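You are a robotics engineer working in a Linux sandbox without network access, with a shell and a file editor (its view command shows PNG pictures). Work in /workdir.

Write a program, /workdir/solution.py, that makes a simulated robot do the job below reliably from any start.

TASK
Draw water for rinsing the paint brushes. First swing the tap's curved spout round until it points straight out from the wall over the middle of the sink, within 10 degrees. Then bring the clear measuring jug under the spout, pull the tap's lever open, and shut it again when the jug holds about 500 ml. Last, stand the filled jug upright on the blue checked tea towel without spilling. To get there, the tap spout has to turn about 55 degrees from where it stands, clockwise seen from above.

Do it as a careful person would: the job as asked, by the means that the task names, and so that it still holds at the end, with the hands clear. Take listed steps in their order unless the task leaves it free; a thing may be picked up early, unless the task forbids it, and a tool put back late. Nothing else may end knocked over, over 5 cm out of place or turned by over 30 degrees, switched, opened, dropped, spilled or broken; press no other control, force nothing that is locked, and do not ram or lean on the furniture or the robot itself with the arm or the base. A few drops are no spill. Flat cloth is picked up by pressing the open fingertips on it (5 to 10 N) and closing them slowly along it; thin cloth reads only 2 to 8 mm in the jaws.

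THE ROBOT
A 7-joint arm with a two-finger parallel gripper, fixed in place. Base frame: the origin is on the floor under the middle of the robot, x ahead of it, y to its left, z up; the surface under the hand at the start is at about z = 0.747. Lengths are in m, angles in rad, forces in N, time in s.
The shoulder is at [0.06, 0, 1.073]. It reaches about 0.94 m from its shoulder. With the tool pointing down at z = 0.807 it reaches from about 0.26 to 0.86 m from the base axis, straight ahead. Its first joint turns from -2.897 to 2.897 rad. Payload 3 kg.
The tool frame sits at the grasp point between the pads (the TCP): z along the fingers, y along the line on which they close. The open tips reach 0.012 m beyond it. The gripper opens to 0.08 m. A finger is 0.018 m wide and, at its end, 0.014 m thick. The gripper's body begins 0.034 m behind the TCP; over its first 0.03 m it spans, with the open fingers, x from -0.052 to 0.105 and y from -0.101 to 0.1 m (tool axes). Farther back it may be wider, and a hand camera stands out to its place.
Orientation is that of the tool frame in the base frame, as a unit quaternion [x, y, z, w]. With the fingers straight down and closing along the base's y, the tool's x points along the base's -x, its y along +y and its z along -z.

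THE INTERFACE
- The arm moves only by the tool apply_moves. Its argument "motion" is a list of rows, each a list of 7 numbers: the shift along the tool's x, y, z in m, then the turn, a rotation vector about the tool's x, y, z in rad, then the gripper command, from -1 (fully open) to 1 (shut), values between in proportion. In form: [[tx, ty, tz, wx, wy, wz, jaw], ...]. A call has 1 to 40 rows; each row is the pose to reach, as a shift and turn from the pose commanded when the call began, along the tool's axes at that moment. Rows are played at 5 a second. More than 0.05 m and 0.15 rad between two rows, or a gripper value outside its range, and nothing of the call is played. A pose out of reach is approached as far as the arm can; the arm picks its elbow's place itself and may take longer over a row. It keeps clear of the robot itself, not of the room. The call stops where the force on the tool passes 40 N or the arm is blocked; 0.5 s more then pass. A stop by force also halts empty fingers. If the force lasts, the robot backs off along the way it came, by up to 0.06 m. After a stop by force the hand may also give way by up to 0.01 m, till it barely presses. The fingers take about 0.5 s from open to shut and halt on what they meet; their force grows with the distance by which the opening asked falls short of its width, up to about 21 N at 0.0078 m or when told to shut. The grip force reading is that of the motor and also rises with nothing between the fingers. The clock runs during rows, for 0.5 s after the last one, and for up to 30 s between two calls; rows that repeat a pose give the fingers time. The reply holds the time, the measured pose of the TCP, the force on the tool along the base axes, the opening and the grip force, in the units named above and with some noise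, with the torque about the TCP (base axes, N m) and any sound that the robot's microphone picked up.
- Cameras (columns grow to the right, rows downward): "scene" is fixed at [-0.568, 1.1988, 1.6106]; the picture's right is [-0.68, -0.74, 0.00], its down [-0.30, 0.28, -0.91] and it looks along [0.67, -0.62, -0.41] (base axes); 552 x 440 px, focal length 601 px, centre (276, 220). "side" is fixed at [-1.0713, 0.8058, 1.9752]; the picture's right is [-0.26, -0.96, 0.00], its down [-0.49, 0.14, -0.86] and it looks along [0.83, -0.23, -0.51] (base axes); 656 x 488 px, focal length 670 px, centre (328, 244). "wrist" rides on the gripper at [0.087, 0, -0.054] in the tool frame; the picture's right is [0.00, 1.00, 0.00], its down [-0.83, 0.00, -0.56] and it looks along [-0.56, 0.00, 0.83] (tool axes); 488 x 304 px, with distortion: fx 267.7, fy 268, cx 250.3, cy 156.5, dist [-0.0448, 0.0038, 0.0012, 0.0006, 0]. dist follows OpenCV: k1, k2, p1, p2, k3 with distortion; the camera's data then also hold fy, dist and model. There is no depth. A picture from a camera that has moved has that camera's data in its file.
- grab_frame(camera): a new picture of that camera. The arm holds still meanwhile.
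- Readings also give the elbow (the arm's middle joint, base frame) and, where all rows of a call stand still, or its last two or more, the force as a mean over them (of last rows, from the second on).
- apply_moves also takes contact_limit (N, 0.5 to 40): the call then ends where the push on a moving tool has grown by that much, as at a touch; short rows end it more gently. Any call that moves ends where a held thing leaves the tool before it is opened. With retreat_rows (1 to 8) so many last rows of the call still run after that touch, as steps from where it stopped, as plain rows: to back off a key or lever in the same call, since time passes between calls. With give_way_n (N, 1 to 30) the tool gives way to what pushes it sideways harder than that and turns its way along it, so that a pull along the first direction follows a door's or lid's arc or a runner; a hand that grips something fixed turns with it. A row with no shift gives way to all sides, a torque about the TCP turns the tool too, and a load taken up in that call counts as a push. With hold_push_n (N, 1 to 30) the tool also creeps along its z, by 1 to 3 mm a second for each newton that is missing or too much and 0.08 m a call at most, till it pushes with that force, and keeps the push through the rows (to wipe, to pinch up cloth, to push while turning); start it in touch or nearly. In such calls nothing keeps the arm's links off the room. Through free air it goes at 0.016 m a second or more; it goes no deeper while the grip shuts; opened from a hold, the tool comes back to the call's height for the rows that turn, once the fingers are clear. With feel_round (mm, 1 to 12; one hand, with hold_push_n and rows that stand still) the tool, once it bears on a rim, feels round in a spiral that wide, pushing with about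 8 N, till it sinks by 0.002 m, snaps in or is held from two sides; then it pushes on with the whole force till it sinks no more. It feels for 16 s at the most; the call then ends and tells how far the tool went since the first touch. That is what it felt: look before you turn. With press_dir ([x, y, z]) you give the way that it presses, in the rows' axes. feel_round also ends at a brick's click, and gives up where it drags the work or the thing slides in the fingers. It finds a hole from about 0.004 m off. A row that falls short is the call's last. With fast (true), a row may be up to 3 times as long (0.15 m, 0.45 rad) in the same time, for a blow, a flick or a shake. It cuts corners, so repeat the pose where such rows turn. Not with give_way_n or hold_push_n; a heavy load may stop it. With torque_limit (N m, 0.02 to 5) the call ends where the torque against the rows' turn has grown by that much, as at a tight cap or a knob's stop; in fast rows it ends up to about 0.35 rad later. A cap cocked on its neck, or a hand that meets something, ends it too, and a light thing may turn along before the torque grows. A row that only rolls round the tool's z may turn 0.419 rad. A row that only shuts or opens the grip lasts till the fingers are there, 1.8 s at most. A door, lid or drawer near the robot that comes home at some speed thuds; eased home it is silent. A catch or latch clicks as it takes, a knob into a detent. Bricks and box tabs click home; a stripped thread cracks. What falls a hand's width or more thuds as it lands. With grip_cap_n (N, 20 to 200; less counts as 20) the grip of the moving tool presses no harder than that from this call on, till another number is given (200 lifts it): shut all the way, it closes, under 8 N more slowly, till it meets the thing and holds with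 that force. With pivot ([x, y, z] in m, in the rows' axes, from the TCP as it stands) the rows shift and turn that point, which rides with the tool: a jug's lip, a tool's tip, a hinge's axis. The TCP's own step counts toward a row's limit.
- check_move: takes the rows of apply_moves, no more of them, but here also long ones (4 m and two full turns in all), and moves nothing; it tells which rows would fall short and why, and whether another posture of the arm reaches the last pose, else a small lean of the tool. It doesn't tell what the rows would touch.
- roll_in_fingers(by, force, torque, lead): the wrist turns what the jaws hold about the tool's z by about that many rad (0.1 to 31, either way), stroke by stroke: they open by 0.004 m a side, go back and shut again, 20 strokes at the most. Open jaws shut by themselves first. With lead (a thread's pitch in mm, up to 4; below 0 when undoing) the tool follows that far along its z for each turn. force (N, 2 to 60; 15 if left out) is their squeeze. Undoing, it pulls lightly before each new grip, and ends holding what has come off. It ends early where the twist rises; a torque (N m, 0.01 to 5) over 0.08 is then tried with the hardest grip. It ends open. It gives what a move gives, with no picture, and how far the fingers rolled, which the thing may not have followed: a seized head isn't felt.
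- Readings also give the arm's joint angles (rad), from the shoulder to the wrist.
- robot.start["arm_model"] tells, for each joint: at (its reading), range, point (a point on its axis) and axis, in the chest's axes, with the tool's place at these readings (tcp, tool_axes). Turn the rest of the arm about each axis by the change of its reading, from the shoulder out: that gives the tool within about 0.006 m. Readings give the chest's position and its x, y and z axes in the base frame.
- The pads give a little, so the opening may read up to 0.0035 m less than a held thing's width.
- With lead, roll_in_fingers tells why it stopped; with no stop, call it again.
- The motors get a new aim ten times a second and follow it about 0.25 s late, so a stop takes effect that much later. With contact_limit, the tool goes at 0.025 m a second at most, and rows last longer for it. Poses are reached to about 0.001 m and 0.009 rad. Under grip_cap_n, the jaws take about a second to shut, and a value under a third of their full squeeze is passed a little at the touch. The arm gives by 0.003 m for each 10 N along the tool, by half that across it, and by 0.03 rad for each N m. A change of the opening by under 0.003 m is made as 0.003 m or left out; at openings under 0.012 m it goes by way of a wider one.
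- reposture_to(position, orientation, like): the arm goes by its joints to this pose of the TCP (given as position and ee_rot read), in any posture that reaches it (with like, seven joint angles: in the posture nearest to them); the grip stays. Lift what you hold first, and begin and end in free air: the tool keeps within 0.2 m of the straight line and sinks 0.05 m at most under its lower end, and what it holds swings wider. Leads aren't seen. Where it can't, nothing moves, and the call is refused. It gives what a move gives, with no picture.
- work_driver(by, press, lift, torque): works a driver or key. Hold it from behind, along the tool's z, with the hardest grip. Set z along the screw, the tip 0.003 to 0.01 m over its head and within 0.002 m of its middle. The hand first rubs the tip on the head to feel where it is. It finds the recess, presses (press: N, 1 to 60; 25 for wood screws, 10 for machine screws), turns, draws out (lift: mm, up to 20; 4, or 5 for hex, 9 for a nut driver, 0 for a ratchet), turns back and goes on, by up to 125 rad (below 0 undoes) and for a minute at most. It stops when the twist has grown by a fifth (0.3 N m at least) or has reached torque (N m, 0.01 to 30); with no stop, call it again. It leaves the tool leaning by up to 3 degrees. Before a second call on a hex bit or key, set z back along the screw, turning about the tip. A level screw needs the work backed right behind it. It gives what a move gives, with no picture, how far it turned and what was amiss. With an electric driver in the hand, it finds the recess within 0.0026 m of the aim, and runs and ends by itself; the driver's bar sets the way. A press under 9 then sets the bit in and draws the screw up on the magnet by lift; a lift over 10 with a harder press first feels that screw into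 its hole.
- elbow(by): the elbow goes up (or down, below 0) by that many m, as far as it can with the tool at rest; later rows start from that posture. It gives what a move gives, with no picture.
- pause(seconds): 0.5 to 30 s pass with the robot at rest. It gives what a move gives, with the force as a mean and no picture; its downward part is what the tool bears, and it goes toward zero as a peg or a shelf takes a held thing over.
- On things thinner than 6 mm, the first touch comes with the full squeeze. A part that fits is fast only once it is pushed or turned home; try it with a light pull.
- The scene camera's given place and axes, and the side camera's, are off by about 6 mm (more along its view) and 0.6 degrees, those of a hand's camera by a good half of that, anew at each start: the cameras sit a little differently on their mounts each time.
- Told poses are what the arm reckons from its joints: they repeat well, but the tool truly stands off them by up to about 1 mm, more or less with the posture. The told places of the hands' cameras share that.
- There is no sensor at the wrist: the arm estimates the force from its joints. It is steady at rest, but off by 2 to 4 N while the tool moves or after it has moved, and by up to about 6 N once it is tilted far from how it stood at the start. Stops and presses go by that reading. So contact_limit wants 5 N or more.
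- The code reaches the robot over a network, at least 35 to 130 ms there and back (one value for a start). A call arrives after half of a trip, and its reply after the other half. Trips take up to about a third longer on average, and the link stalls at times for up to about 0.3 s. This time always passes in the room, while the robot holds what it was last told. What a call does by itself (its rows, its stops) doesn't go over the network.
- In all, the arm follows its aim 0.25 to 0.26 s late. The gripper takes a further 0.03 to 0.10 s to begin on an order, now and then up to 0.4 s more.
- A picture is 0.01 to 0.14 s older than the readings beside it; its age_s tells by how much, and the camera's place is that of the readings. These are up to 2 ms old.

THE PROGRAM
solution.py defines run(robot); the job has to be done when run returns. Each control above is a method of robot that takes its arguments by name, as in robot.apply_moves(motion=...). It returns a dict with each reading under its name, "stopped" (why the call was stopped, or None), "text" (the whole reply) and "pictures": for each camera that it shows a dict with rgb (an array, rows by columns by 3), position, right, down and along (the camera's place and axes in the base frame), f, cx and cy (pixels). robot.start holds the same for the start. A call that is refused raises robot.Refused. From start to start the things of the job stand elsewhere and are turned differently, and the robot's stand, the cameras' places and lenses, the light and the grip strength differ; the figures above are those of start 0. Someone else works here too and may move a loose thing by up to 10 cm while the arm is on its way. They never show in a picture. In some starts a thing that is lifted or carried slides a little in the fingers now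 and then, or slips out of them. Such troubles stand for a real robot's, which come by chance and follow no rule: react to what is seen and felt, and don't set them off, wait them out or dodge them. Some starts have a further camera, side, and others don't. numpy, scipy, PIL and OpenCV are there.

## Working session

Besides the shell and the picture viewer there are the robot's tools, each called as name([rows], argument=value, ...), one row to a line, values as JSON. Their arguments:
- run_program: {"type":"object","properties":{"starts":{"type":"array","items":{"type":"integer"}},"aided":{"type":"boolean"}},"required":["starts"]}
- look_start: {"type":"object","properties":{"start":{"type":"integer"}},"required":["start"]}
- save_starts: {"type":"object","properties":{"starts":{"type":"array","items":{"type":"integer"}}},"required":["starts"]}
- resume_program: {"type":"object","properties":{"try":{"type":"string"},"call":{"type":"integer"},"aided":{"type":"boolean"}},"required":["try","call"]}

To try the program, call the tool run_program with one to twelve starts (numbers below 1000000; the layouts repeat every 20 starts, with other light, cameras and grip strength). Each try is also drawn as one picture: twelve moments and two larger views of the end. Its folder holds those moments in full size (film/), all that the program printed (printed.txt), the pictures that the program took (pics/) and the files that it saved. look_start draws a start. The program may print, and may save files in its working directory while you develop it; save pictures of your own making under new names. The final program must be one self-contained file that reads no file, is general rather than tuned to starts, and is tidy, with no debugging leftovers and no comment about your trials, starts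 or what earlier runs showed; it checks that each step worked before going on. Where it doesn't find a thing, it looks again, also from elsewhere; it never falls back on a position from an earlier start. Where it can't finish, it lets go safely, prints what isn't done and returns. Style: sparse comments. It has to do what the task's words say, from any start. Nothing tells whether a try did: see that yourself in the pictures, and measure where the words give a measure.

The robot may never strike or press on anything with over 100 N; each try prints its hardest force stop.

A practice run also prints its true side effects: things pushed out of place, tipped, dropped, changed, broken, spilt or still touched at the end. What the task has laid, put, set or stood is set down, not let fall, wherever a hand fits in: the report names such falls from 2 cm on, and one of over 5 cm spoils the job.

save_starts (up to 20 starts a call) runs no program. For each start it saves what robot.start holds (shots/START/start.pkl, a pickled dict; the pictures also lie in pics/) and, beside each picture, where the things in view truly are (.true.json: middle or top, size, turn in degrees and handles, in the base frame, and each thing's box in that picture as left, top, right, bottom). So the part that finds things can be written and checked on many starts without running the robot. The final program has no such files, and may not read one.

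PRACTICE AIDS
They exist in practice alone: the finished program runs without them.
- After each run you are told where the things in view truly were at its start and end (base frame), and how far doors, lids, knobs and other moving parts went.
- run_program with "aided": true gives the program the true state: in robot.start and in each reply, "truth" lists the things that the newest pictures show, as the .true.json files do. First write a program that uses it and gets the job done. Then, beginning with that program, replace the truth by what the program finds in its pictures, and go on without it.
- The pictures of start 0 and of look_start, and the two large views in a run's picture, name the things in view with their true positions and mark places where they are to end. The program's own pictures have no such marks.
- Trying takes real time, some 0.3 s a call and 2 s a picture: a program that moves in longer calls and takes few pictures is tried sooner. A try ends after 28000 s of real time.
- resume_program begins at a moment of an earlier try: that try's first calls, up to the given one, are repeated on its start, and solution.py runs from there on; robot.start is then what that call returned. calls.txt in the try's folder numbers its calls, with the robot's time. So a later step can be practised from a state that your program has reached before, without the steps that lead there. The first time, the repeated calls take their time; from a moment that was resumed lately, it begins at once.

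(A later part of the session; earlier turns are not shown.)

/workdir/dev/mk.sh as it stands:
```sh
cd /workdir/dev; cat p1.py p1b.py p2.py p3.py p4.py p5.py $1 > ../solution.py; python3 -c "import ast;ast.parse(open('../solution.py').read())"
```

```bash
cd /workdir/dev; cat p2.py p3.py
```

```text
def grid(*ranges):
    return np.stack(np.meshgrid(*ranges, indexing="ij"), -1).reshape(-1, len(ranges))


def mask_fingers(picture, pose, opening):
    for side in (-1, 1):
        for (y0, y1), (z0, z1) in (((-0.002, 0.016), (-0.011, 0.0105)), ((0.002, 0.029), (-0.04, -0.009))):
            box = grid([-0.012, 0.012], side * (opening / 2 + np.array([y0, y1])), [z0, z1])
            hull = cv2.convexHull(np.int32(picture.pixel(pose[0] + box @ pose[1].T)))
            cv2.fillConvexPoly(picture.free, hull, 0)


# ---------------------------------------------------------------- finding things

def find_mount_error(raw, pose, opening):
    """How the hand camera truly sits, as a shift and turn in its own axes, from where it sees the finger pads."""
    picture = Picture(raw)
    back = opening / 2 + PAD_THICK
    edges, inward = [], []
    for side in (-1, 1):
        edges += [segment([PAD_SIDE, side * (back - 0.0015), PAD_TIP], [PAD_SIDE, side * (back - 0.007), PAD_TIP], 8),
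                  segment([PAD_SIDE, side * back, PAD_TIP - 0.002], [PAD_SIDE, side * back, PAD_ROOT + 0.002], 12)]
        inward += [-Z] * 8 + [-side * Y] * 12
    points, tangents = join(*edges)
    to_camera = pose[1].T @ picture.axes
    points = points @ to_camera + (pose[0] - picture.eye) @ picture.axes
    tangents, inward = tangents @ to_camera, 0.0007 * np.array(inward) @ to_camera
    picture.eye, picture.axes = np.zeros(3), np.eye(3)

    across = np.arange(-0.0098, 0.01, 0.0007)
    shifts = grid(across, across, across[::2])
    light = np.log(picture.grey + 8)
    inside, outside = (sample(light, picture.pixel(points + shifts[:, None] + k * inward)) for k in (1, -1))
    contrast = np.minimum(outside - inside, 1.0).mean(1)
    if contrast.max() < 0.4:
        return None
    found = fit([picture], lambda p, _: (points @ turn(p[3:]).T + p[:3], tangents),
                [*shifts[contrast.argmax()], 0, 0, 0], np.array([0.003] * 3 + [0.002] * 3), (3, 2))
    return found[:3], turn(found[3:])


def search_sink(pictures):
    """The sink's place and heading in the base frame, roughly, with a score."""
    cell, span = 0.006, 1.5
    axis = np.arange(-span, span, cell)
    ground = grid(axis, axis, [WORKTOP_HEIGHT]).reshape(len(axis), len(axis), 3)
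    field = 0
    for picture in pictures:
        pixels = picture.pixel(ground)
        flat = cv2.GaussianBlur(sample(np.log(cv2.GaussianBlur(picture.grey, (0, 0), 1) + 10), pixels), (0, 0), 0.8)
        dx, dy = np.gradient(flat)
        seen = cv2.erode(sample(picture.free, pixels), np.ones((5, 5))) / (dx * dx + dy * dy + 0.02 ** 2)
        field = field + np.dstack([(dx * dx - dy * dy) * seen, 2 * dx * dy * seen])
    field = np.fft.rfft2(cv2.GaussianBlur(field, (0, 0), 1.2), axes=(0, 1))
    outline, best = sink_outline(0.006), (-1, None, None)
    for yaw in radians(np.arange(-180, 180, 2.0)):
        points, tangents = placed(outline, 0, yaw)
        stamp = np.zeros((len(axis), len(axis), 2), np.float32)
        tx, ty = tangents[:, 0], tangents[:, 1]
        stamp[tuple(np.round(-points[:, :2] / cell).astype(int).T)] = np.stack([ty * ty - tx * tx, -2 * tx * ty], -1)
        score = np.fft.irfft2((field * np.fft.rfft2(stamp, axes=(0, 1))).sum(2)) / len(points)
        score[ground @ level_dir(yaw) < -FRONT_X] = 0  # the robot stands in front of the worktop
        peak = np.unravel_index(score.argmax(), score.shape)
        best = max(best, (score[peak], ground[peak], yaw), key=lambda item: item[0])
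    return best


def spout_match(pictures, swing, blur=0.8):
    """How well the free part of the spout shows at this swing: edges on both flanks, none just outside."""
    line = spout_line(swing)[:22]
    return np.mean([picture.agreement(tube(line, picture.eye, SPOUT_RADIUS - 0.001), blur).mean()
                    - 0.5 * picture.agreement(tube(line, picture.eye, SPOUT_RADIUS + 0.006), blur).mean()
                    for picture in pictures])


def find_swing(pictures):
    """The spout's angle from straight out, counter-clockwise, or None."""
    swings = radians(np.arange(-100, 100, 0.5))
    scores = [spout_match(pictures, swing) for swing in swings]
    return swings[np.argmax(scores)] if max(scores) > 0.15 else None


def tipped_about_pads(outline, picture, tip):
    """The outline as a camera would see it that is tipped by a little, yet sees the pads where it did."""
    pads = picture.eye + picture.axes @ PADS_IN_CAMERA
    rotation = turn(picture.axes @ [*tip, 0])
    return (outline[0] - pads) @ rotation.T + pads, outline[1] @ rotation.T


def fit_bench(pictures, swing=None):
    """Corrections to the bench frame (shift, yaw) and the camera (tip), and how well the sink then matches."""
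    sink = sink_outline(0.015)
    drain = placed(ring(DRAIN_RADIUS, 0, np.linspace(0, 2 * pi, 24, False)), DRAIN)

    def outline_of(p, picture):
        parts = [sink, drain]
        if swing is not None:
            parts.append(tube(spout_line(p[6]), picture.eye, SPOUT_RADIUS - 0.001))
        return tipped_about_pads(placed(join(*parts), p[:3], p[3]), picture, p[4:6])

    start = np.r_[np.zeros(6), swing or 0.0]
    if swing is None:
        steps = np.arange(-0.045, 0.046, 0.005)
        shifts, best = grid(steps, steps, [0]), -9
        for yaw in radians(np.arange(-4, 4.1, 1)):
            points, tangents = placed(sink, 0, yaw)
            scores = sum(picture.agreement((points + shifts[:, None], tangents), 1.5).mean(1) for picture in pictures)
            if scores.max() > best:
                best, start[:3], start[3] = scores.max(), shifts[scores.argmax()], yaw
    spread = np.array([0.01, 0.01, 0.003, 0.02, 0.001, 0.001, 0.05])
    found = fit(pictures, outline_of, start, spread, (5, 3, 2) if swing is None else (2.5, 2))
    match = np.mean([picture.agreement(outline_of(found, picture)).mean() for picture in pictures])
    return found[:3], found[3], turn([*found[4:6], 0]), match


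def in_basin(points):
    near, far, half, _ = BASIN_EDGE
    return np.minimum(np.minimum(points[..., 0] - near, far - points[..., 0]), half - np.abs(points[..., 1]))


def standing_places(xs, ys):
    """Places in that range where the jug can stand, on the worktop or on the basin's floor."""
    feet = grid(xs, ys, [0.0])
    inside = in_basin(feet)
    feet[inside > 0, 2] = DRAIN[2]
    return feet[((inside > JUG_FOOT - 0.005) | (inside < 0)) & (feet[:, 0] < WALL_X - JUG_FOOT) & (feet[:, 0] > FRONT_X)]


def jug_match(picture, feet, count=48, blur=1.0):
    """Edges along the jug's outline count for it; the towel's full blue inside, which it would veil, counts against."""
    outline = jug_body(feet, picture.eye, count=count)
    inside = 0.75 * outline[0][..., ::2, :] + 0.25 * (feet[..., None, :] + 0.07 * Z)
    return picture.agreement(outline, blur).mean(-1) - 0.8 * (sample(picture.blue, picture.pixel(inside)) > 0.6).mean(-1)


def find_jug(picture, near=None, radius=0.13):
    """The jug's foot and how well it matches, round a place or anywhere on the bench."""
    if near is None:
        step, feet = 0.006, standing_places(np.arange(FRONT_X, WALL_X, 0.006), np.arange(-0.9, 0.9, 0.006))
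    else:
        step = 0.003
        feet = standing_places(*(c + np.arange(-radius, radius + 1e-6, step) for c in near[:2]))
    best = (None, -1.0)
    if not len(feet):
        return best
    rough = np.concatenate([jug_match(picture, part, 24, 1.4) for part in np.array_split(feet, len(feet) // 3000 + 1)])
    for _ in range(6):
        steps = np.linspace(-step, step, 7)
        close = feet[rough.argmax()] + grid(steps, steps, [-0.003, 0, 0.003, 0.006])
        scores = jug_match(picture, close)
        best = max(best, (close[scores.argmax()], scores.max()), key=lambda item: item[1])
        rough[norm(feet - feet[rough.argmax()], axis=1) < 0.015] = -9
    return best


def find_handle(pictures, foot):
    """The direction of the jug's handle, from the handle itself, the lip and the red scale."""
    yaws = radians(np.arange(0, 360, 2.0))
    scores = np.zeros(len(yaws))
    marks = grid(radians(np.arange(-86, -70, 2.0)), SCALE_Z[1:])
    marks = jug_radius(marks[:, 1:]) * level_dir(marks[:, 0]) + marks[:, 1:] * Z
    for picture in pictures:
        red = cv2.GaussianBlur((picture.rgb[..., 0] - picture.rgb[..., 1]) / (picture.grey + 20), (0, 0), 1)
        red = np.clip((red - cv2.blur(red, (15, 15))) / 0.06, 0, 1) * picture.free
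        for k, yaw in enumerate(yaws):
            scores[k] += picture.agreement(jug_handle(foot, yaw, picture.eye)).mean()
            scores[k] += 2 * picture.agreement(placed(jug_rim(90), foot, yaw)).mean()
            scores[k] += 0.5 * sample(red, picture.pixel(foot + marks @ turn(yaw * Z).T)).mean()
    return yaws[scores.argmax()]


def fit_jug(picture, foot, yaw):
    return fit([picture], lambda p, _: jug_body(p, picture.eye, yaw, 72), foot, np.full(3, 0.003), (3, 2))


def find_towel(picture):
    """The middle and the area of the towel, as far as it shows."""
    cell = 0.004
    xs, ys = np.arange(FRONT_X - 0.02, WALL_X, cell), np.arange(-1.1, 1.1, cell)
    ground = grid(xs, ys, [0.004]).reshape(len(xs), len(ys), 3)
    pixels = picture.pixel(ground)
    rgb = sample(picture.rgb, pixels) / np.median(picture.rgb / (picture.grey[..., None] + 1), (0, 1))
    blue = np.uint8((rgb[..., 2] > 1.35 * rgb[..., 0] + 4) & (rgb[..., 2] > 1.12 * rgb[..., 1]) & (sample(picture.free, pixels) > 0.9))
    blue = cv2.morphologyEx(cv2.morphologyEx(blue, cv2.MORPH_OPEN, np.ones((2, 2))), cv2.MORPH_CLOSE, np.ones((7, 7)))
    patches = cv2.findContours(blue, cv2.RETR_EXTERNAL, cv2.CHAIN_APPROX_SIMPLE)[0]
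    if not patches:
        return None, 0.0
    cloth = cv2.fillConvexPoly(np.zeros_like(blue), cv2.convexHull(max(patches, key=cv2.contourArea)), 1) > 0
    return ground[cloth].mean(0), cloth.sum() * cell ** 2


def find_bottle(pictures):
    """Where the spray bottle stands, from the space that shows orange in two pictures, or None."""
    space = grid(np.arange(FRONT_X, WALL_X, 0.008), np.arange(-1.0, 1.0, 0.008), np.arange(0.02, 0.27, 0.008))
    space = space[in_basin(space) < -0.03]
    votes = 0
    for picture in pictures:
        red, green, blue = np.moveaxis(picture.rgb, 2, 0)
        orange = cv2.dilate(np.float32((red > 1.55 * green) & (red > 2.3 * blue) & (red > 60)), np.ones((3, 3)))
        votes = votes + (sample(orange * picture.free, picture.pixel(space)) > 0.5)
    hits = space[votes >= 2]
    return np.median(hits, 0) * [1, 1, 0] if len(hits) >= 5 else None


def find_volume(picture, foot):
    """Millilitres in the jug, from the height at which the water's tint ends on the near and the far wall."""
    heights = np.arange(0, JUG_HEIGHT, 0.0005)
    around = np.arctan2(*(picture.eye - foot)[1::-1]) + np.r_[np.linspace(-1.1, 1.1, 60), np.linspace(2, 2 * pi - 2, 60)]
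    wall = foot + (jug_radius(heights) - JUG_WALL)[:, None, None] * level_dir(around) + heights[:, None, None] * Z
    tint = np.float32(np.log(sample(picture.rgb, picture.pixel(wall)) + 5) @ [-1, 0.5, 0.5])
    unmarked = cv2.erode(np.float32(cv2.blur(tint, (3, 3)) > np.median(tint) - 0.09), np.ones((23, 3)))
    step = unmarked * cv2.filter2D(tint, -1, np.r_[np.ones(8), 0, -np.ones(8)][:, None] / 8)
    near, far = (step[:, half].sum(1) / (unmarked[:, half].sum(1) + 10) for half in (slice(60), slice(60, None)))
    high = far.argmax()
    low = np.argmin(near + (np.abs(heights - heights[high] + 0.003) > 0.007))
    if far[high] - near[low] < 0.025:
        return 0.0
    return np.interp((heights[high] + heights[low]) / 2, SCALE_Z, SCALE_ML)
```

```bash
cd /workdir/dev; cat p4.py; cat rec.py; cat sm.py
```

```text
# ---------------------------------------------------------------- the arm

# Hand, camera, sensor box, flange grip and wrist as boxes in the tool frame (low and high corner).
HAND_BOXES = np.array([[[-0.03, -0.102, -0.10], [0.03, 0.102, -0.034]], [[0.0, -0.02, -0.085], [0.106, 0.02, -0.036]],
                       [[-0.054, -0.022, -0.085], [0.0, 0.022, -0.036]], [[-0.09, -0.03, -0.16], [0.0, 0.03, -0.10]],
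                       [[-0.047, -0.047, -0.30], [0.047, 0.047, -0.10]]])
# Wrist and forearm as balls: along the wrist's cross axis, back along the forearm, radius.
LIMB_BALLS = np.array([[-0.02, 0, 0.052], [0.02, 0, 0.052], [0.07, 0, 0.052], [0.085, 0.05, 0.04], [0.085, 0.1, 0.04],
                       [0.085, 0.15, 0.04], [0.04, 0.2, 0.05], [0, 0.25, 0.065], [0, 0.32, 0.065]])
CORNERS = grid([0, 1], [0, 1], [0, 1])
FINGERS_DOWN = np.diag([-1.0, 1.0, -1.0])
WIDE = 0.08
LEVER_HEADING = radians(42)
# Ways round an obstacle: how far back and up, and from which end of the way.
DETOURS = [(back, up, stops) for stops in (slice(0, 1), slice(1, 2), slice(0, 2))
           for back, up in ((0.07, 0.05), (0.0, 0.1), (0.12, 0.0), (0.14, 0.12), (0.05, 0.2))]


class Unfinished(Exception):
    """The job cannot go on."""


def hand(heading, lean=0.0):
    """The tool's rotation with its camera looking toward heading and its fingers leaning that way."""
    return turn(heading * Z) @ turn(-lean * Y) @ FINGERS_DOWN


def viewpoint(target, heading, dip, distance):
    """The pose from which the hand camera looks at target; heading and dip are in degrees."""
    heading, dip = radians(heading), radians(dip)
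    rotation = hand(heading, CAMERA_DIP - dip)
    return target - distance * (cos(dip) * level_dir(heading) - sin(dip) * Z) - rotation @ CAMERA_AT, rotation


def shifted(pose, shift):
    return pose[0] + shift, pose[1]


def backed(pose, distance):
    return shifted(pose, -distance * pose[1][:, 2])


def compose(frame, pose):
    return frame[0] + frame[1] @ pose[0], frame[1] @ pose[1]


def inverse(pose):
    return -pose[0] @ pose[1], pose[1].T


def upright(foot, bearing):
    return np.array(foot, float), turn(bearing * Z)


def spout_grip(swing):
    return spout_point(swing, np.array(radians(50))), hand(0.6 * swing, radians(40))


def lever_grip(tilt):
    pulled = turn(-tilt * Y)
    return LEVER_HUB + pulled @ (LEVER_GRIP - LEVER_HUB), pulled @ hand(LEVER_HEADING, radians(68))


def lever_push(tilt):
    """The pose in which the shut fingertips touch the front of the lever."""
    rotation = lever_grip(0)[1]
    rod = lever_grip(tilt)[0] - LEVER_RADIUS * level_dir(LEVER_HEADING) - 0.003 * X
    return rod - rotation @ [-PAD_SIDE, 0, PAD_TIP], rotation


def rim_grip(side, lean):
    """The pose that pinches the jug's wall, in a frame at its foot whose x points to the pinch."""
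    z = JUG_HEIGHT - min(0.027, 0.034 * cos(lean) - 0.03 * sin(lean) - 0.003)
    taper = turn((JUG_RIM - JUG_FOOT) / JUG_HEIGHT * Y)
    return (jug_radius(z) - JUG_WALL / 2) * X + z * Z, taper @ hand(side * pi / 2, lean)


def between(start, end, step, sweep=0.12):
    """Poses from start to end that set off and arrive gently."""
    rotation = Rotation.from_matrix(end[1] @ start[1].T).as_rotvec()
    count = int(1.25 * max(norm(end[0] - start[0]) / step, norm(rotation) / sweep)) + 1
    speed = np.minimum(1, 5 / count * np.minimum(np.arange(count) + 0.5, count - 0.5 - np.arange(count)))
    return [(start[0] + share * (end[0] - start[0]), turn(share * rotation) @ start[1])
            for share in np.cumsum(speed) / speed.sum()]


def through(poses, step, sweep=0.12):
    return [pose for start, end in zip(poses, poses[1:]) for pose in between(start, end, step, sweep)]


class Room:
    """What the hand has to keep clear of: wall, worktop, basin, and named things made of balls."""

    def __init__(self):
        self.things = {}
        self.put("basin", rounded_box(*BASIN_EDGE, 0, 0.015)[0], 0.002)

    def put(self, name, centres, radius):
        self.things[name] = np.column_stack([centres, np.full(len(centres), radius)])

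    def put_spout(self, *swings):
        self.put("spout", np.vstack([spout_line(swing) for swing in swings] + [lever_line(0)]), SPOUT_RADIUS)

    def put_jug(self, foot, yaw):
        self.put("jug", foot + np.vstack([ring(jug_radius(z), z, np.linspace(0, 2 * pi, 30))[0] for z in (0.143, 0.1, 0.05)]), 0.002)
        self.put("handle", foot + np.array([r * level_dir(yaw) + (z - 0.005) * Z for r, z in HANDLE]), 0.01)

    def clearance(self, pose, opening=WIDE, ignore=()):
        half = opening / 2 + 0.022
        boxes = np.vstack([HAND_BOXES, [[[-0.01, -half, -0.034], [0.01, half, 0.01]]]])
        balls = np.vstack([balls for name, balls in self.things.items() if name not in ignore])
        local = ((balls[:, :3] - pose[0]) @ pose[1])[:, None]
        gaps = norm(np.maximum(0, np.maximum(boxes[:, 0] - local, local - boxes[:, 1])), axis=2) - balls[:, 3:]
        corners = pose[0] + (boxes[:, :1] + CORNERS * (boxes[:, 1:] - boxes[:, :1])).reshape(-1, 3) @ pose[1].T
        ground = np.maximum(corners[:, 2], np.minimum(in_basin(corners), corners[:, 2] - DRAIN[2]))
        return min(gaps.min(), ground.min(), WALL_X - corners[:, 0].max())

    def clearance_of_balls(self, centres, radii):
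        balls = np.vstack(list(self.things.values()))
        gaps = norm(balls[:, None, :3] - centres, axis=2) - balls[:, 3:]
        return (np.minimum(gaps.min(0), WALL_X - centres[:, 0]) - radii).min()


class Arm:
    """The robot, driven in a work frame: the base frame at first, later the bench frame."""

    def __init__(self, robot, room):
        self.robot, self.room, self.reading = robot, room, robot.start
        self.origin, self.basis = np.zeros(3), np.eye(3)
        self.mount = np.zeros(3), np.eye(3)
        self.jaw = WIDE
        self.aim = self.measured()
        model, chest = robot.start["arm_model"], np.array(robot.start["chest axes"]).T
        self.zero, (self.low, self.high) = np.array(model["at"]), np.array(model["range"]).T
        self.axes = unit(np.array(model["axis"]) @ chest.T)
        self.points = np.array(model["point"] + [model["tcp"]]) @ chest.T + robot.start["chest position"]
        self.tool = Rotation.from_matrix(chest @ np.array(model["tool_axes"]).T).as_matrix()

    def measured(self):
        return np.array(self.reading["position"], float), Rotation.from_quat(self.reading["ee_rot"]).as_matrix()

    def to_base(self, pose):
        return compose((self.origin, self.basis), pose)

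    def to_work(self, pose):
        return compose(inverse((self.origin, self.basis)), pose)

    @property
    def pose(self):
        return self.to_work(self.aim)

    @property
    def shoulder(self):
        return (self.points[1] - self.origin) @ self.basis

    @property
    def opening(self):
        return self.reading["opening"]

    @property
    def clock(self):
        return self.reading["clock"]

    def forward(self, joints):
        """The tool's pose, the joints' axes and a point on each, in the base frame."""
        rotation, shift, axes, points = np.eye(3), np.zeros(3), [], []
        for axis, point, joint in zip(self.axes, self.points, turn(self.axes * (joints - self.zero)[:, None])):
            axes.append(rotation @ axis)
            points.append(rotation @ point + shift)
            shift, rotation = shift + rotation @ (point - joint @ point), rotation @ joint
        return (rotation @ self.points[7] + shift, rotation @ self.tool), np.array(axes), np.array(points)

    def clearance(self, joints, opening=WIDE, ignore=()):
        """How far hand, wrist and forearm keep from the room in a posture; a missing posture has none."""
        if joints is None:
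            return -np.inf
        pose, axes, points = self.forward(joints)
        limbs = points[5] + LIMB_BALLS[:, :2] @ [axes[5], -axes[4]]
        return min(self.room.clearance(self.to_work(pose), opening, ignore),
                   self.room.clearance_of_balls((limbs - self.origin) @ self.basis, LIMB_BALLS[:, 2]))

    def posture(self, pose):
        """Joint angles for a pose with the elbow up and room to spare in every joint, or None."""
        position, rotation = self.to_base(pose)
        bearing = np.arctan2(*(position - self.points[1])[1::-1])
        roll = wrap(bearing - np.arctan2(-rotation[0, 1], rotation[1, 1]) + 0.8) - 0.8
        low, high = self.low + 0.08, self.high - 0.08
        low[3] = 0.62  # short of full stretch
        joints = np.clip([bearing, 0, 0, 1.8, 0, 1.3, roll], low, high)
        for _ in range(30):
            (now, facing), axes, points = self.forward(joints)
            miss = np.r_[position - now, 0.3 * Rotation.from_matrix(rotation @ facing.T).as_rotvec()]
            if norm(miss) < 5e-4:
                return joints
            jacobian = np.hstack([np.cross(axes, now - points), 0.3 * axes]).T
            jacobian[:, 2] = 0
            step = jacobian.T @ np.linalg.solve(jacobian @ jacobian.T + 1e-4 * np.eye(6), miss)
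            joints = np.clip(joints + step * min(1, 0.4 / np.abs(step).max()), low, high)
        return None

    def shoot(self, camera="wrist"):
        raw = self.robot.grab_frame(camera=camera)["pictures"][camera]
        return raw, self.measured() if camera == "wrist" else None, self.opening

    def develop(self, shot):
        """A shot as a picture in the work frame, with what is known by now of the hand camera's mount."""
        raw, pose, opening = shot
        picture = Picture(raw)
        if pose is not None:
            picture.axes = picture.axes @ self.mount[1].T
            picture.eye = picture.eye - picture.axes @ self.mount[0]
            mask_fingers(picture, pose, opening)
        return picture.move(-self.origin @ self.basis, self.basis.T)

    def look(self, camera="wrist"):
        return self.develop(self.shoot(camera))

    def correct(self, shift, yaw, tip=np.eye(3)):
        self.origin, self.basis = self.origin + self.basis @ shift, self.basis @ turn(yaw * Z)
        self.mount = tip @ (self.mount[0] - PADS_IN_CAMERA) + PADS_IN_CAMERA, tip @ self.mount[1]

    def arrived(self, goal):
        """Whether the last call ran to its goal; if not, the robot now aims where it stands."""
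        position, rotation = self.measured()
        there = (not self.reading["stopped"] and "out of reach" not in self.reading["text"]
                 and norm(position - goal[0]) < 0.012 and norm(Rotation.from_matrix(rotation.T @ goal[1]).as_rotvec()) < 0.1)
        self.aim = goal if there else (position, rotation)
        return there

    def follow(self, poses, jaw=None, **options):
        self.jaw = self.jaw if jaw is None else jaw
        for first in range(0, len(poses), 40):
            goals = [self.to_base(pose) for pose in poses[first:first + 40]]
            position, rotation = self.aim
            rows = [np.r_[(p - position) @ rotation, Rotation.from_matrix(rotation.T @ r).as_rotvec(),
                          1 - 2 * self.jaw / WIDE].tolist() for p, r in goals]
            self.reading = self.robot.apply_moves(motion=rows, **options)
            if not self.arrived(goals[-1]):
                return False
        return True

    def move(self, *poses, step=0.04, sweep=0.12, jaw=None, **options):
        return self.follow(through([self.pose, *poses], step, sweep), jaw, **options)

    def set_jaw(self, opening, rows=3):
        self.follow([self.pose] * rows, opening)

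    def wait(self, seconds):
        self.reading = self.robot.pause(seconds=float(np.clip(seconds, 0.5, 30)))

    def swing_to(self, pose, joints):
        position, rotation = goal = self.to_base(pose)
        try:
            self.reading = self.robot.reposture_to(position=position.tolist(), like=joints.tolist(),
                                                   orientation=Rotation.from_matrix(rotation).as_quat().tolist())
        except self.robot.Refused:
            return self.move(pose)
        return self.arrived(goal)

    def travel(self, pose):
        """Go to a pose by the joints, by way of places in the open if the direct way is too tight."""
        here, joints, goal = self.pose, np.array(self.reading["joint angles"]), self.posture(pose)
        if goal is None:
            return False

        def room_on(*postures):
            return min(self.clearance(a + share * (b - a), self.jaw)
                       for a, b in zip(postures, postures[1:]) for share in np.linspace(0, 1, 16)[1:])

        need = min(0.03, 0.8 * self.clearance(joints, self.jaw), 0.8 * self.clearance(goal, self.jaw))
        best = room_on(joints, goal), []
        for back, up, stops in DETOURS:
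            if best[0] >= need:
                break
            vias = [shifted(stop, [-back, 0, up]) for stop in (here, pose)][stops]
            postures = [self.posture(via) for via in vias]
            if all(posture is not None for posture in postures):
                best = max(best, (room_on(joints, *postures, goal), list(zip(vias, postures))), key=lambda item: item[0])
        return best[0] > min(need, 0.004) and all(self.swing_to(*stop) for stop in best[1] + [(pose, goal)])


import pickle, sys, traceback
_run, _Job = run, Job
_LOG = []
def log(*a): _LOG.append(' '.join(map(str, a)))
class Job(_Job):
    def __init__(s, robot):
        super().__init__(robot); robot.job = s
class Recorder:
    def __init__(s, robot):
        s.r, s.start, s.Refused, s.shots, s.last, s.job, s.n = robot, robot.start, robot.Refused, [], robot.start, None, 0
        s.frame = None; s.truth(robot.start)
    def where(s):
        return '/'.join(f.name for f in traceback.extract_stack() if hasattr(_Job, f.name) and f.name != '__init__')
    def truth(s, r):
        T = r.get('truth'); T = T['things'] if isinstance(T, dict) else T
        if not T: return ''
        T = {t['name']: t for t in T}
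        if s.frame is None and 'tap spout' in T:
            t = T['tap spout']; d = np.array(t['handles'][0]) - t['pivot']
            a = radians(round((np.degrees(np.arctan2(d[1], d[0])) - t['now'] + 180) / 45) * 45)
            s.frame = np.array([*t['pivot'][:2], .91]), turn(a * Z), a
        o, R, a = s.frame; out = ''
        if 'measuring jug' in T:
            J = T['measuring jug']; y = radians(J['yaw']); c = np.array(J['centre']) - .0175 * level_dir(y); c[2] = J['foot_top_z'][0]
            out += ' JUG %s yaw %.0f tilt %s' % (((c - o) @ R * 1e3).round().astype(int), np.degrees(wrap(y - a)), J['tilt'])
        for k in ('tap spout', 'tap lever'):
            if k in T: out += ' %s %s' % (k[4:], T[k].get('now'))
        if 'tea towel' in T: out += ' towel %s' % ((np.array(T['tea towel']['centre']) - o) @ R * 1e3)[:2].round().astype(int)
        return out
    def __getattr__(s, name):
        def call(**k):
            s.n += 1
            try: r = getattr(s.r, name)(**k)
            except s.Refused as e:
                log('#%d REFUSED' % s.n, name, e); raise
            j = s.job; A = j.arm
            if name == 'grab_frame':
                p = dict(r['pictures'][k['camera']]); p.update(tag='%d %s' % (len(s.shots), s.where().split('/')[-2 if s.where().endswith('shoot') else -1]), truth=r.get('truth'), clock=s.last['clock'], tcp=s.last['position'], rot=s.last['ee_rot'], opening=s.last['opening'], origin=A.origin, basis=A.basis, mount=A.mount, foot=j.foot, hold=j.hold, where=s.where())
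                s.shots.append(p); log('#%d   pic %d %s%s' % (s.n, len(s.shots) - 1, s.where(), s.truth(r)))
            else:
                s.last = r
                log('#%d %.1f %s %s p%s F%s op%.1f q%s%s%s' % (s.n, r['clock'], s.where().split('/')[-1], name[:5], ((np.array(r['position']) - A.origin) @ A.basis * 1e3).round().astype(int), (np.array(r['contact_force']) @ A.basis).round().astype(int), r['opening'] * 1e3, np.round(r['joint angles'], 2).tolist() if 'lever' in s.where() else '%.1f' % r['joint angles'][2],
                      (' STOP ' + str(r['stopped'])[:90] if r['stopped'] else '') + (s.truth(r) if s.where().split('/')[-1] in ('carry', 'set_down', 'let_go', 'work_lever', 'shut_lever') else ''), ''.join(' TXT ' + l[:120] for l in r['text'].split('\n') if 'reach' in l or 'sound' in l.lower() or 'heard' in l)))
            return r
        return call
def _logged(name, show):
    f = globals()[name]
    def g(*a, **k):
        r = f(*a, **k); log('      =', name, show(r)); return r
    globals()[name] = g
_mm = lambda v: None if v is None else (np.asarray(v) * 1e3).round(1)
_logged('find_jug', lambda r: (_mm(r[0]), round(float(r[1]), 2)))
_logged('fit_jug', _mm); _logged('find_bottle', _mm); _logged('find_volume', lambda r: round(float(r)))
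_logged('find_handle', lambda r: round(np.degrees(wrap(r))))
_logged('find_swing', lambda r: r if r is None else round(np.degrees(r), 1))
_logged('find_towel', lambda r: (_mm(r[0]), round(float(r[1]), 3)))
_logged('search_sink', lambda r: r[0])
_logged('find_mount_error', lambda r: r and _mm(r[0]))
_logged('fit_bench', lambda r: (_mm(r[0]), round(np.degrees(r[1]), 2), np.degrees(Rotation.from_matrix(r[2]).as_rotvec()).round(2), round(r[3], 2)))
def run(robot):
    np.set_printoptions(suppress=True, legacy='1.25'); rec = Recorder(robot)
    try: _run(rec)
    finally:
        if rec.frame: log('FRAME ERR', _mm((rec.job.arm.origin - rec.frame[0]) @ rec.frame[1]), round(np.degrees(Rotation.from_matrix(rec.job.arm.basis.T @ rec.frame[1]).as_rotvec()[2]), 2))
        pickle.dump(rec.shots, open('shots.pkl', 'wb')); open('log.txt', 'w').write('\n'.join(_LOG) + '\n')
import sys,re,glob,numpy as np
for d in sorted(glob.glob('../runs/%03d_start*'%int(sys.argv[1])),key=lambda d:int(d.split('start')[1])):
    L=open(d+'/log.txt').read().split('\n'); last=None; ev=[]; tilt=0; lev=set()
    for l in L:
        m=re.search(r'JUG \[([^\]]*)\] yaw (\S+) tilt (\S+)',l)
        if m:
            p=np.array(m[1].split(),float); tilt=max(tilt,float(m[3]))
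            if last is not None and np.linalg.norm(p-last)>12 and not re.search('carry|set_down',l): ev.append('MOVED@%s(%s)%s'%(l.split()[0],(l.split()[3] if ' pic ' in l else l.split()[2]).split('/')[-1],(p-last).astype(int)))
            last=p
        if 'STOP' in l and not re.search('set_down|shut_lever',l): ev.append('STOP@'+' '.join(l.split()[:3])+l[l.index('STOP')+4:][:70])
        if 'TXT' in l or 'REFUSED' in l: ev.append(l.split()[0]+l[l.index('TXT' if 'TXT' in l else 'REFUSED'):][:90])
    T='\n'.join(L)
    mj=[float(x) for x in re.findall(r'= find_jug .*, ([-0-9.]+)\)',T)]
    print(d[8:],'grips',len(re.findall(r'let_go apply.*op79|let_go apply.*op80',T)),'tilt',tilt,'minmatch',sorted(mj)[:2],'vol',re.findall(r'find_volume (\d+)',T)[-2:],L[-2],*ev,sep=' ')
```

```bash
cd /workdir/dev; cat p5.py; cat inj*.py
```

```text
# ---------------------------------------------------------------- the job

WANTED_ML, TOLERATED_ML = 500, 30
LIFT, HOVER = 0.045, 0.065
TOWEL_AREA = 0.33 * 0.23
FULL_TILT, GENTLE_TILT, LEVER_PLAY = radians(28), radians(8), radians(2)
GENTLE_FLOW = 17.0  # ml per second, at most
WAY_TO_LEVER, SHUTTING_TIME = 5.0, 2.4  # seconds
SPOUT_ASIDE = radians(55)
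WATCH = viewpoint(DRAIN + 0.07 * Z, 45, 34, 0.25)
BESIDE_TAP = np.array([-0.17, -0.17, 0.12]), hand(LEVER_HEADING, radians(60))

# Views as target, heading, dip and distance, and the changes to try where the arm cannot take one.
TAP_VIEWS = [((-0.2, 0, 0), 0, 62, 0.54), ((-0.1, -0.03, 0.16), -35, 36, 0.46), ((-0.1, -0.05, 0.16), 25, 36, 0.46)]
SPOUT_VIEWS = [((-0.1, 0, 0.16), 0, 36, 0.46), ((-0.1, 0, 0.16), -30, 36, 0.46)]
SURVEY_VIEWS = [((-0.22, 0.38, 0.04), 45, 55, 0.46), ((-0.25, 0.42, 0.04), 10, 66, 0.48), ((-0.24, 0, -0.08), 0, 62, 0.5),
                ((-0.3, 0.65, 0.04), 50, 50, 0.5), ((-0.25, -0.45, 0.04), -40, 55, 0.5)]
VIEW_CHANGES = [(farther, steeper, rounder) for farther in (1, 1.2, 1.45, 0.85)
                for steeper in (0, -10, 10) for rounder in (0, -20, 20)]


class Job:
    def __init__(self, robot):
        self.room = Room()
        self.arm = Arm(robot, self.room)
        self.swing = None
        self.foot, self.yaw, self.sightings = None, 0.0, []
        self.hold = None  # while the jug is held: the hand's pose in the frame of rim_grip
        self.tilt = 0.0  # how far the lever may stand open
        self.volume = 0.0

    def go_and_shoot(self, target, heading, dip, distance):
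        """A shot of a place, from the nearest viewpoint that the arm can take."""
        for farther, steeper, rounder in VIEW_CHANGES:
            pose = viewpoint(np.array(target), heading + rounder, dip + steeper, distance * farther)
            if self.arm.clearance(self.arm.posture(pose)) > 0.02 and self.arm.travel(pose):
                return self.arm.shoot()
        raise Unfinished("the arm cannot get to a place to look from")

    def view(self, *view):
        return self.arm.develop(self.go_and_shoot(*view))

    def view_of(self, place, dip, distance):
        return self.view(place, np.degrees(wrap(self.facing(place) + pi)), dip, distance)

    def facing(self, place):
        """The direction from a place to the robot."""
        return np.arctan2(*(self.arm.shoulder - place)[1::-1])

    # The sink and the spout

    def find_bench(self):
        arm = self.arm
        self.room.put_spout(*radians(np.arange(-90, 91, 15)))
        for bearing in (None, 0.0, 0.7, -0.7, 1.4):
            arm.origin, arm.basis = np.zeros(3), np.eye(3)
            if bearing is not None:
                pose = 0.45 * level_dir(bearing) + (WORKTOP_HEIGHT + 0.45) * Z, hand(bearing)
                arm.swing_to(pose, arm.posture(pose))
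            shot = arm.shoot()
            arm.mount = find_mount_error(*shot) or arm.mount
            score, origin, yaw = search_sink([arm.develop(shot), arm.look("scene")])
            arm.correct(origin, yaw)
            if score > 0.35 and self.measure_tap():
                return
        raise Unfinished("the sink and its tap were not found")

    def measure_tap(self):
        arm = self.arm
        shots = [self.go_and_shoot(*view) for view in TAP_VIEWS]
        *correction, match = fit_bench([arm.develop(shot) for shot in shots])
        if match < 0.35:
            return False
        arm.correct(*correction)
        pictures = [arm.develop(shot) for shot in shots]
        swing = find_swing(pictures[1:])
        if swing is None:
            return False
        arm.correct(*fit_bench(pictures, swing)[:3])
        self.swing = swing
        self.room.put_spout(swing)
        return True

    def see_spout(self):
        for view in SPOUT_VIEWS + TAP_VIEWS[1:]:
            swing = find_swing([self.view(*view)])
            if swing is not None:
                self.swing = swing
                self.room.put_spout(swing)
                return
        raise Unfinished("the spout was lost from sight")

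    def swing_spout(self, goal=0.0):
        arm = self.arm
        for _ in range(4):
            if abs(self.swing - goal) < radians(4):
                return
            swings = np.linspace(self.swing, goal, int(abs(self.swing - goal) / 0.06) + 3)
            arc = [spout_grip(swing) for swing in swings]
            if not arm.travel(backed(arc[0], 0.07)):
                break
            if arm.move(arc[0], step=0.02, contact_limit=9):
                arm.set_jaw(0)
                if arm.opening > SPOUT_RADIUS:
                    arm.follow(arc)
            arm.set_jaw(WIDE)
            arm.move(backed(arm.pose, 0.08))
            self.room.put_spout(*swings[::2])
            self.see_spout()
        if abs(self.swing - goal) > radians(8):
            raise Unfinished("the spout could not be swung")

    def check_spout(self):
        self.see_spout()
        self.swing_spout()

    # Finding the loose things

    def see_jug(self, picture, near, radius=0.13):
        """Take the jug's place from a picture; a weaker match will do right where it is expected."""
        foot, match = find_jug(picture, near, radius)
        expected = foot is not None and norm(foot - near) < 0.015
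        if match < (0.2 if expected else 0.34):
            return False
        self.sightings = (self.sightings[-2:] if expected else []) + [picture]
        self.yaw = find_handle(self.sightings, foot)
        self.foot = fit_jug(picture, foot, self.yaw)
        self.room.put_jug(self.foot, self.yaw)
        return True

    def survey(self):
        """Look over the bench for the jug, and for the tall bottle that the arm must miss."""
        pictures, best = [], (None, 0.3)
        for view in SURVEY_VIEWS:
            pictures.append(self.view(*view))
            best = max(best, find_jug(pictures[-1]), key=lambda item: item[1])
            bottle = find_bottle(pictures[-2:])
            if bottle is not None:
                self.room.put("bottle", bottle + np.linspace(0.03, 0.23, 8)[:, None] * Z, 0.06)
            if best[1] > 0.42 and len(pictures) > 1:
                break
        self.foot, self.sightings = best[0], []
        if self.foot is not None:
            for picture in pictures:
                self.see_jug(picture, best[0], 0.006)

    def locate_jug(self):
        """Look closely where the jug was last, and all round if it is not there."""
        for _ in range(6):
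            last = self.foot
            if last is None or not self.see_jug(self.view_of(last + 0.07 * Z, 55, 0.3), last):
                self.survey()
            elif norm(self.foot - last) < 0.04:
                return
        raise Unfinished("the jug was not found standing")

    def locate_towel(self):
        """The towel's middle, from a picture that shows nearly all of it."""
        best = (None, 0.0)
        for view in SURVEY_VIEWS:
            seen = find_towel(self.view(*view))
            if 0.005 < seen[1] < 0.9 * TOWEL_AREA:
                seen = find_towel(self.view_of(seen[0], 58, 0.5))
            best = max(best, seen, key=lambda item: item[1])
            if best[1] > 0.8 * TOWEL_AREA:
                break
        if best[1] < 0.4 * TOWEL_AREA:
            raise Unfinished("the towel was not found")
        return best[0]

    # Carrying the jug

    def routes(self, bearing, goal):
        """Ways for the lifted jug to just above the goal: low, and round the spout and the basin's edge."""
        def way_out(side):
            return [upright([-0.222, 0.03 * side, DRAIN[2] + 0.07], pi), upright([-0.252, 0.09 * side, LIFT], pi),
                    upright([-0.257, 0.25 * side, LIFT], pi)]

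        foot, end = self.foot, upright(goal + LIFT * Z, self.open_side(goal))
        if in_basin(foot) > 0 > in_basin(goal):
            return [way_out(np.sign(goal[1])) + [end]]
        if in_basin(goal) > 0 > in_basin(foot):
            off_wall = [upright([-0.13, foot[1], LIFT], bearing)] if foot[0] > -0.12 else []
            return [off_wall + way_out(np.sign(foot[1]))[::-1] + [end]]
        return [[end], [upright(end[0], bearing)]]

    def open_side(self, place):
        return pi if in_basin(place) > 0 else self.facing(place)

    def plan_move(self, goal, leans, leeway):
        """The easiest pinch, within leeway of midway between handle and lip, that goes the whole way; and that way."""
        arm, held = self.arm, (0.005, ["jug", "handle"])
        options = grid(radians(np.arange(-110, 111, 5)), [1, -1], radians(leans))
        bearings = self.open_side(self.foot) + options[:, 0]
        costs = np.abs(options[:, 0]) + 0.7 * self.askew(bearings) + 6 * options[:, 2] + 0.15 * options[:, 1]
        for k in np.argsort(costs):
            bearing, hold = bearings[k], rim_grip(*options[k, 1:])
            pinch = compose(upright(self.foot, bearing), hold)
            if (self.askew(bearing) > radians(leeway) or self.room.clearance(pinch, 0.05, ["jug"]) < 0.01
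                    or any(arm.clearance(arm.posture(shifted(pinch, z * Z)), *held) < 0.01 for z in (HOVER, 0))):
                continue
            for route in self.routes(bearing, goal):
                stops = [compose(stop, hold) for stop in route]
                if (all(arm.clearance(arm.posture(pose), *held) > 0.01 for pose in stops) and
                        all(self.room.clearance(pose, *held) > 0.01 for pose in through([shifted(pinch, LIFT * Z)] + stops, 0.04))):
                    return bearing, hold, stops
        return None

    def askew(self, bearing):
        return np.abs(np.abs(wrap(bearing - self.yaw)) - pi / 2)

    def take_jug(self, bearing, hold):
        """Pinch the jug's wall; False if it has to be looked for again."""
        arm, planned = self.arm, self.foot
        if not arm.travel(compose(upright(planned + HOVER * Z, bearing), hold)):
            return False
        if not self.see_jug(arm.look(), planned) or norm(self.foot - planned) > 0.015 or self.askew(bearing) > radians(64):
            return False
        pinch = compose(upright(self.foot, bearing), hold)
        arm.move(shifted(pinch, (HOVER - 0.01) * Z), jaw=0.05)
        if arm.move(pinch, step=0.02, contact_limit=7):
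            arm.set_jaw(0, 5)
            if self.holding:
                self.hold, self.sightings = hold, []
                return True
        self.let_go()
        return False

    @property
    def holding(self):
        return 0.0015 < self.arm.opening < 0.012

    @property
    def held_pose(self):
        return compose(self.arm.pose, inverse(self.hold))

    def carry(self, stops):
        """Lift the jug and take it through the stops; where the way is blocked, take it back."""
        poses = [shifted(self.arm.pose, LIFT * Z)] + stops
        for passed, pose in enumerate(poses):
            arrived = self.arm.move(pose, step=0.025, sweep=0.08)
            if not self.holding:
                return
            if not arrived:
                self.arm.move(*poses[:passed][::-1], step=0.025, sweep=0.08)
                return

    def set_down(self):
        """Lower the jug until it bears on what lies under it, and let go."""
        ground = DRAIN[2] if in_basin(self.held_pose[0]) > 0 else 0.0
        for limit in (5, 7, 10):
            height = self.held_pose[0][2] - ground
            if not self.holding or height < 0.004:
                break
            self.arm.move(shifted(self.arm.pose, -(height + 0.02) * Z), step=0.004, contact_limit=limit)
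        self.foot, self.hold = np.r_[self.held_pose[0][:2], ground], None
        self.let_go()

    def let_go(self):
        arm = self.arm
        if arm.opening > 0.0015:
            arm.set_jaw(0.045, 4)
        arm.move(shifted(arm.pose, (HOVER - 0.01) * Z), step=0.02)
        arm.set_jaw(WIDE, 1)

    def bring_jug(self, find_place, tolerance):
        """Stand the jug on a place, looking for both anew before and after every attempt."""
        for _ in range(10):
            goal = find_place()
            self.locate_jug()
            if norm((self.foot - goal)[:2]) < tolerance:
                return
            # Where no upright pinch goes the whole way, a leaning one first fetches the jug to an easier place.
            easier = DRAIN if in_basin(self.foot) > 0 else np.array([-0.2, 0.37 * np.sign(self.foot[1]), 0])
            plan = self.plan_move(goal, [0, 10], 48) or self.plan_move(easier, [0, 10, 20, 28, 35], 58)
            if plan is not None:
                if self.take_jug(*plan[:2]):
                    self.carry(plan[2])
                    self.set_down()
            elif in_basin(self.foot) > 0 and abs(self.swing) < SPOUT_ASIDE / 2:
                self.swing_spout(SPOUT_ASIDE)
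            else:
                raise Unfinished("the jug stands where the hand cannot take it")
        raise Unfinished("the jug could not be brought to its place")

    def bring_under_spout(self):
        self.bring_jug(lambda: DRAIN, 0.015)
        self.check_spout()

    def bring_to_towel(self):
        self.bring_jug(self.locate_towel, 0.04)

    # The water

    def work_lever(self, *stages):
        """Grip the lever, take it through each stage (a tilt to go to, seconds to stay) and let go."""
        arm, last = self.arm, 0.0
        arm.move(BESIDE_TAP, backed(lever_grip(0), 0.05), jaw=0.04)
        worked = arm.move(lever_grip(0), step=0.02, contact_limit=9)
        if worked:
            arm.set_jaw(0)
            worked = arm.opening > LEVER_RADIUS
        for tilt, seconds in stages:
            if not worked:
                break
            way = np.linspace(last, tilt, int(abs(tilt - last) / 0.09) + 2)[1:]
            worked = arm.follow([lever_grip(angle) for angle in [*way] + [tilt] * int(5 * seconds)])
            self.tilt, last = tilt if worked else max(tilt, last), tilt
        arm.set_jaw(0.04, 2)
        arm.move(backed(arm.pose, 0.04))
        return worked

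    def shut_lever(self, when=0.0):
        """Push the lever home with the fingertips, setting off from just before it at the given time."""
        arm = self.arm
        arm.move(BESIDE_TAP, lever_push(max(self.tilt, GENTLE_TILT) + 0.15), jaw=0)
        if when - arm.clock > 0.3:
            arm.wait(when - arm.clock)
        arm.move(lever_push(0.02), step=0.005, contact_limit=20)
        for _ in range(4):
            before = arm.pose[0]
            arm.move(lever_push(-0.12), step=0.0015, contact_limit=14)
            if norm(arm.pose[0] - before) < 0.0015:
                break
        self.tilt = 0.0
        arm.move(shifted(arm.pose, -0.04 * X), BESIDE_TAP)
        arm.move(WATCH, jaw=WIDE)

    def watch_level(self):
        """Follow the rising water; the time at which to shut the tap."""
        arm, times, volumes, due = self.arm, [], [], np.inf
        arm.move(BESIDE_TAP, WATCH, jaw=WIDE)
        while arm.clock < due - WAY_TO_LEVER:
            picture = arm.look()
            if find_jug(picture, self.foot, 0.006)[1] < 0.28:
                return 0.0
            times.append(arm.clock)
            volumes.append(find_volume(picture, self.foot))
            if len(times) > 4:
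                rate, offset = theilslopes(volumes, times, method="joint")[:2]
                if rate < 2:
                    return 0.0
                due = (WANTED_ML - offset) / rate - SHUTTING_TIME
            arm.wait(0.5)
        return due

    def settled_volume(self):
        """The millilitres in the jug once they no longer rise; None if it is not under the spout."""
        arm = self.arm
        if not arm.travel(WATCH):
            raise Unfinished("the arm cannot get to where the jug's scale shows")
        for _ in range(3):
            volumes = []
            for seconds in (1, 5):
                arm.wait(seconds)
                picture = arm.look()
                if not self.see_jug(picture, self.foot) or norm((self.foot - DRAIN)[:2]) > 0.025:
                    return None
                volumes.append(find_volume(picture, self.foot))
            if volumes[1] < volumes[0] + 15:
                return volumes[1]
            self.shut_lever()
        raise Unfinished("the tap could not be shut")

    def fill(self):
        """Watch the jug fill; what is missing from a part-filled jug is added in short timed pulls."""
        for _ in range(10):
            volume = self.settled_volume()
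            if volume is None:
                self.bring_under_spout()
                continue
            self.volume, missing = volume, WANTED_ML - volume
            if missing < TOLERATED_ML:
                return
            if missing > 400:
                worked = self.work_lever((FULL_TILT, 0), (GENTLE_TILT, 0.2))
                self.shut_lever(self.watch_level() if worked else 0.0)
            else:
                worked = self.work_lever((GENTLE_TILT + LEVER_PLAY, min(missing, 220) / GENTLE_FLOW - 0.8), (0.0, 0))
                self.shut_lever()
            if not worked:
                self.measure_tap()
        raise Unfinished("the jug could not be filled")

    # The end

    def check_all(self):
        self.check_spout()
        self.bring_to_towel()

    def give_up(self):
        if self.hold is not None:
            self.set_down()
        if self.tilt:
            self.shut_lever()
        self.arm.set_jaw(WIDE)


def run(robot):
    job = Job(robot)
    steps = [("finding the tap", job.find_bench), ("swinging the spout", job.swing_spout),
             ("bringing the jug under the spout", job.bring_under_spout), ("drawing the water", job.fill),
             ("standing the jug on the towel", job.bring_to_towel), ("the last check", job.check_all)]
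    for done, (_, step) in enumerate(steps):
        try:
            step()
        except (Unfinished, robot.Refused) as trouble:
            print(f"Stopped: {trouble}. Not done: {', '.join(name for name, _ in steps[done:])}.")
            with suppress(robot.Refused):
                job.give_up()
            return
    verdict = "Done" if job.volume < WANTED_ML + 2 * TOLERATED_ML else "Not done as asked, too much water"
    print(f"{verdict}: the jug stands on the towel with {job.volume:.0f} ml, the spout is {np.degrees(job.swing):.0f} degrees off.")

# fault injection: under-fill, then a lost jug during flow
_J2 = Job
class Job(_J2):
    n = 0
    def watch_level(s):
        s.n += 1
        if s.n == 1:
            s.arm.move(BESIDE_TAP, s.watch, jaw=WIDE); s.arm.look(); return 0.0
        return super().watch_level() - 4.5

# fault injection: drop at a stop of a carry
_J2 = Job
class Job(_J2):
    n = 0
    def carry(s, stops):
        s.n += 1
        key = round(float(s.arm.origin[1]), 1)
        mode = {0.5: (1, 2), 0.4: (2, 2), -0.1: (2, 3), -0.2: (1, 1)}.get(key, (2, 2))
        if s.n == mode[0]:
            super().carry(stops[:mode[1] + 1]); s.arm.set_jaw(0.016, 3); s.arm.set_jaw(0, 3); log('DROP', key, mode)
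            if not s.holding: return
        super().carry(stops)
```

```bash
cd /workdir/dev; sh mk.sh rec.py; grep -c "fault injection" ../solution.py; wc -l ../solution.py
```

```text
0
1224 ../solution.py
```

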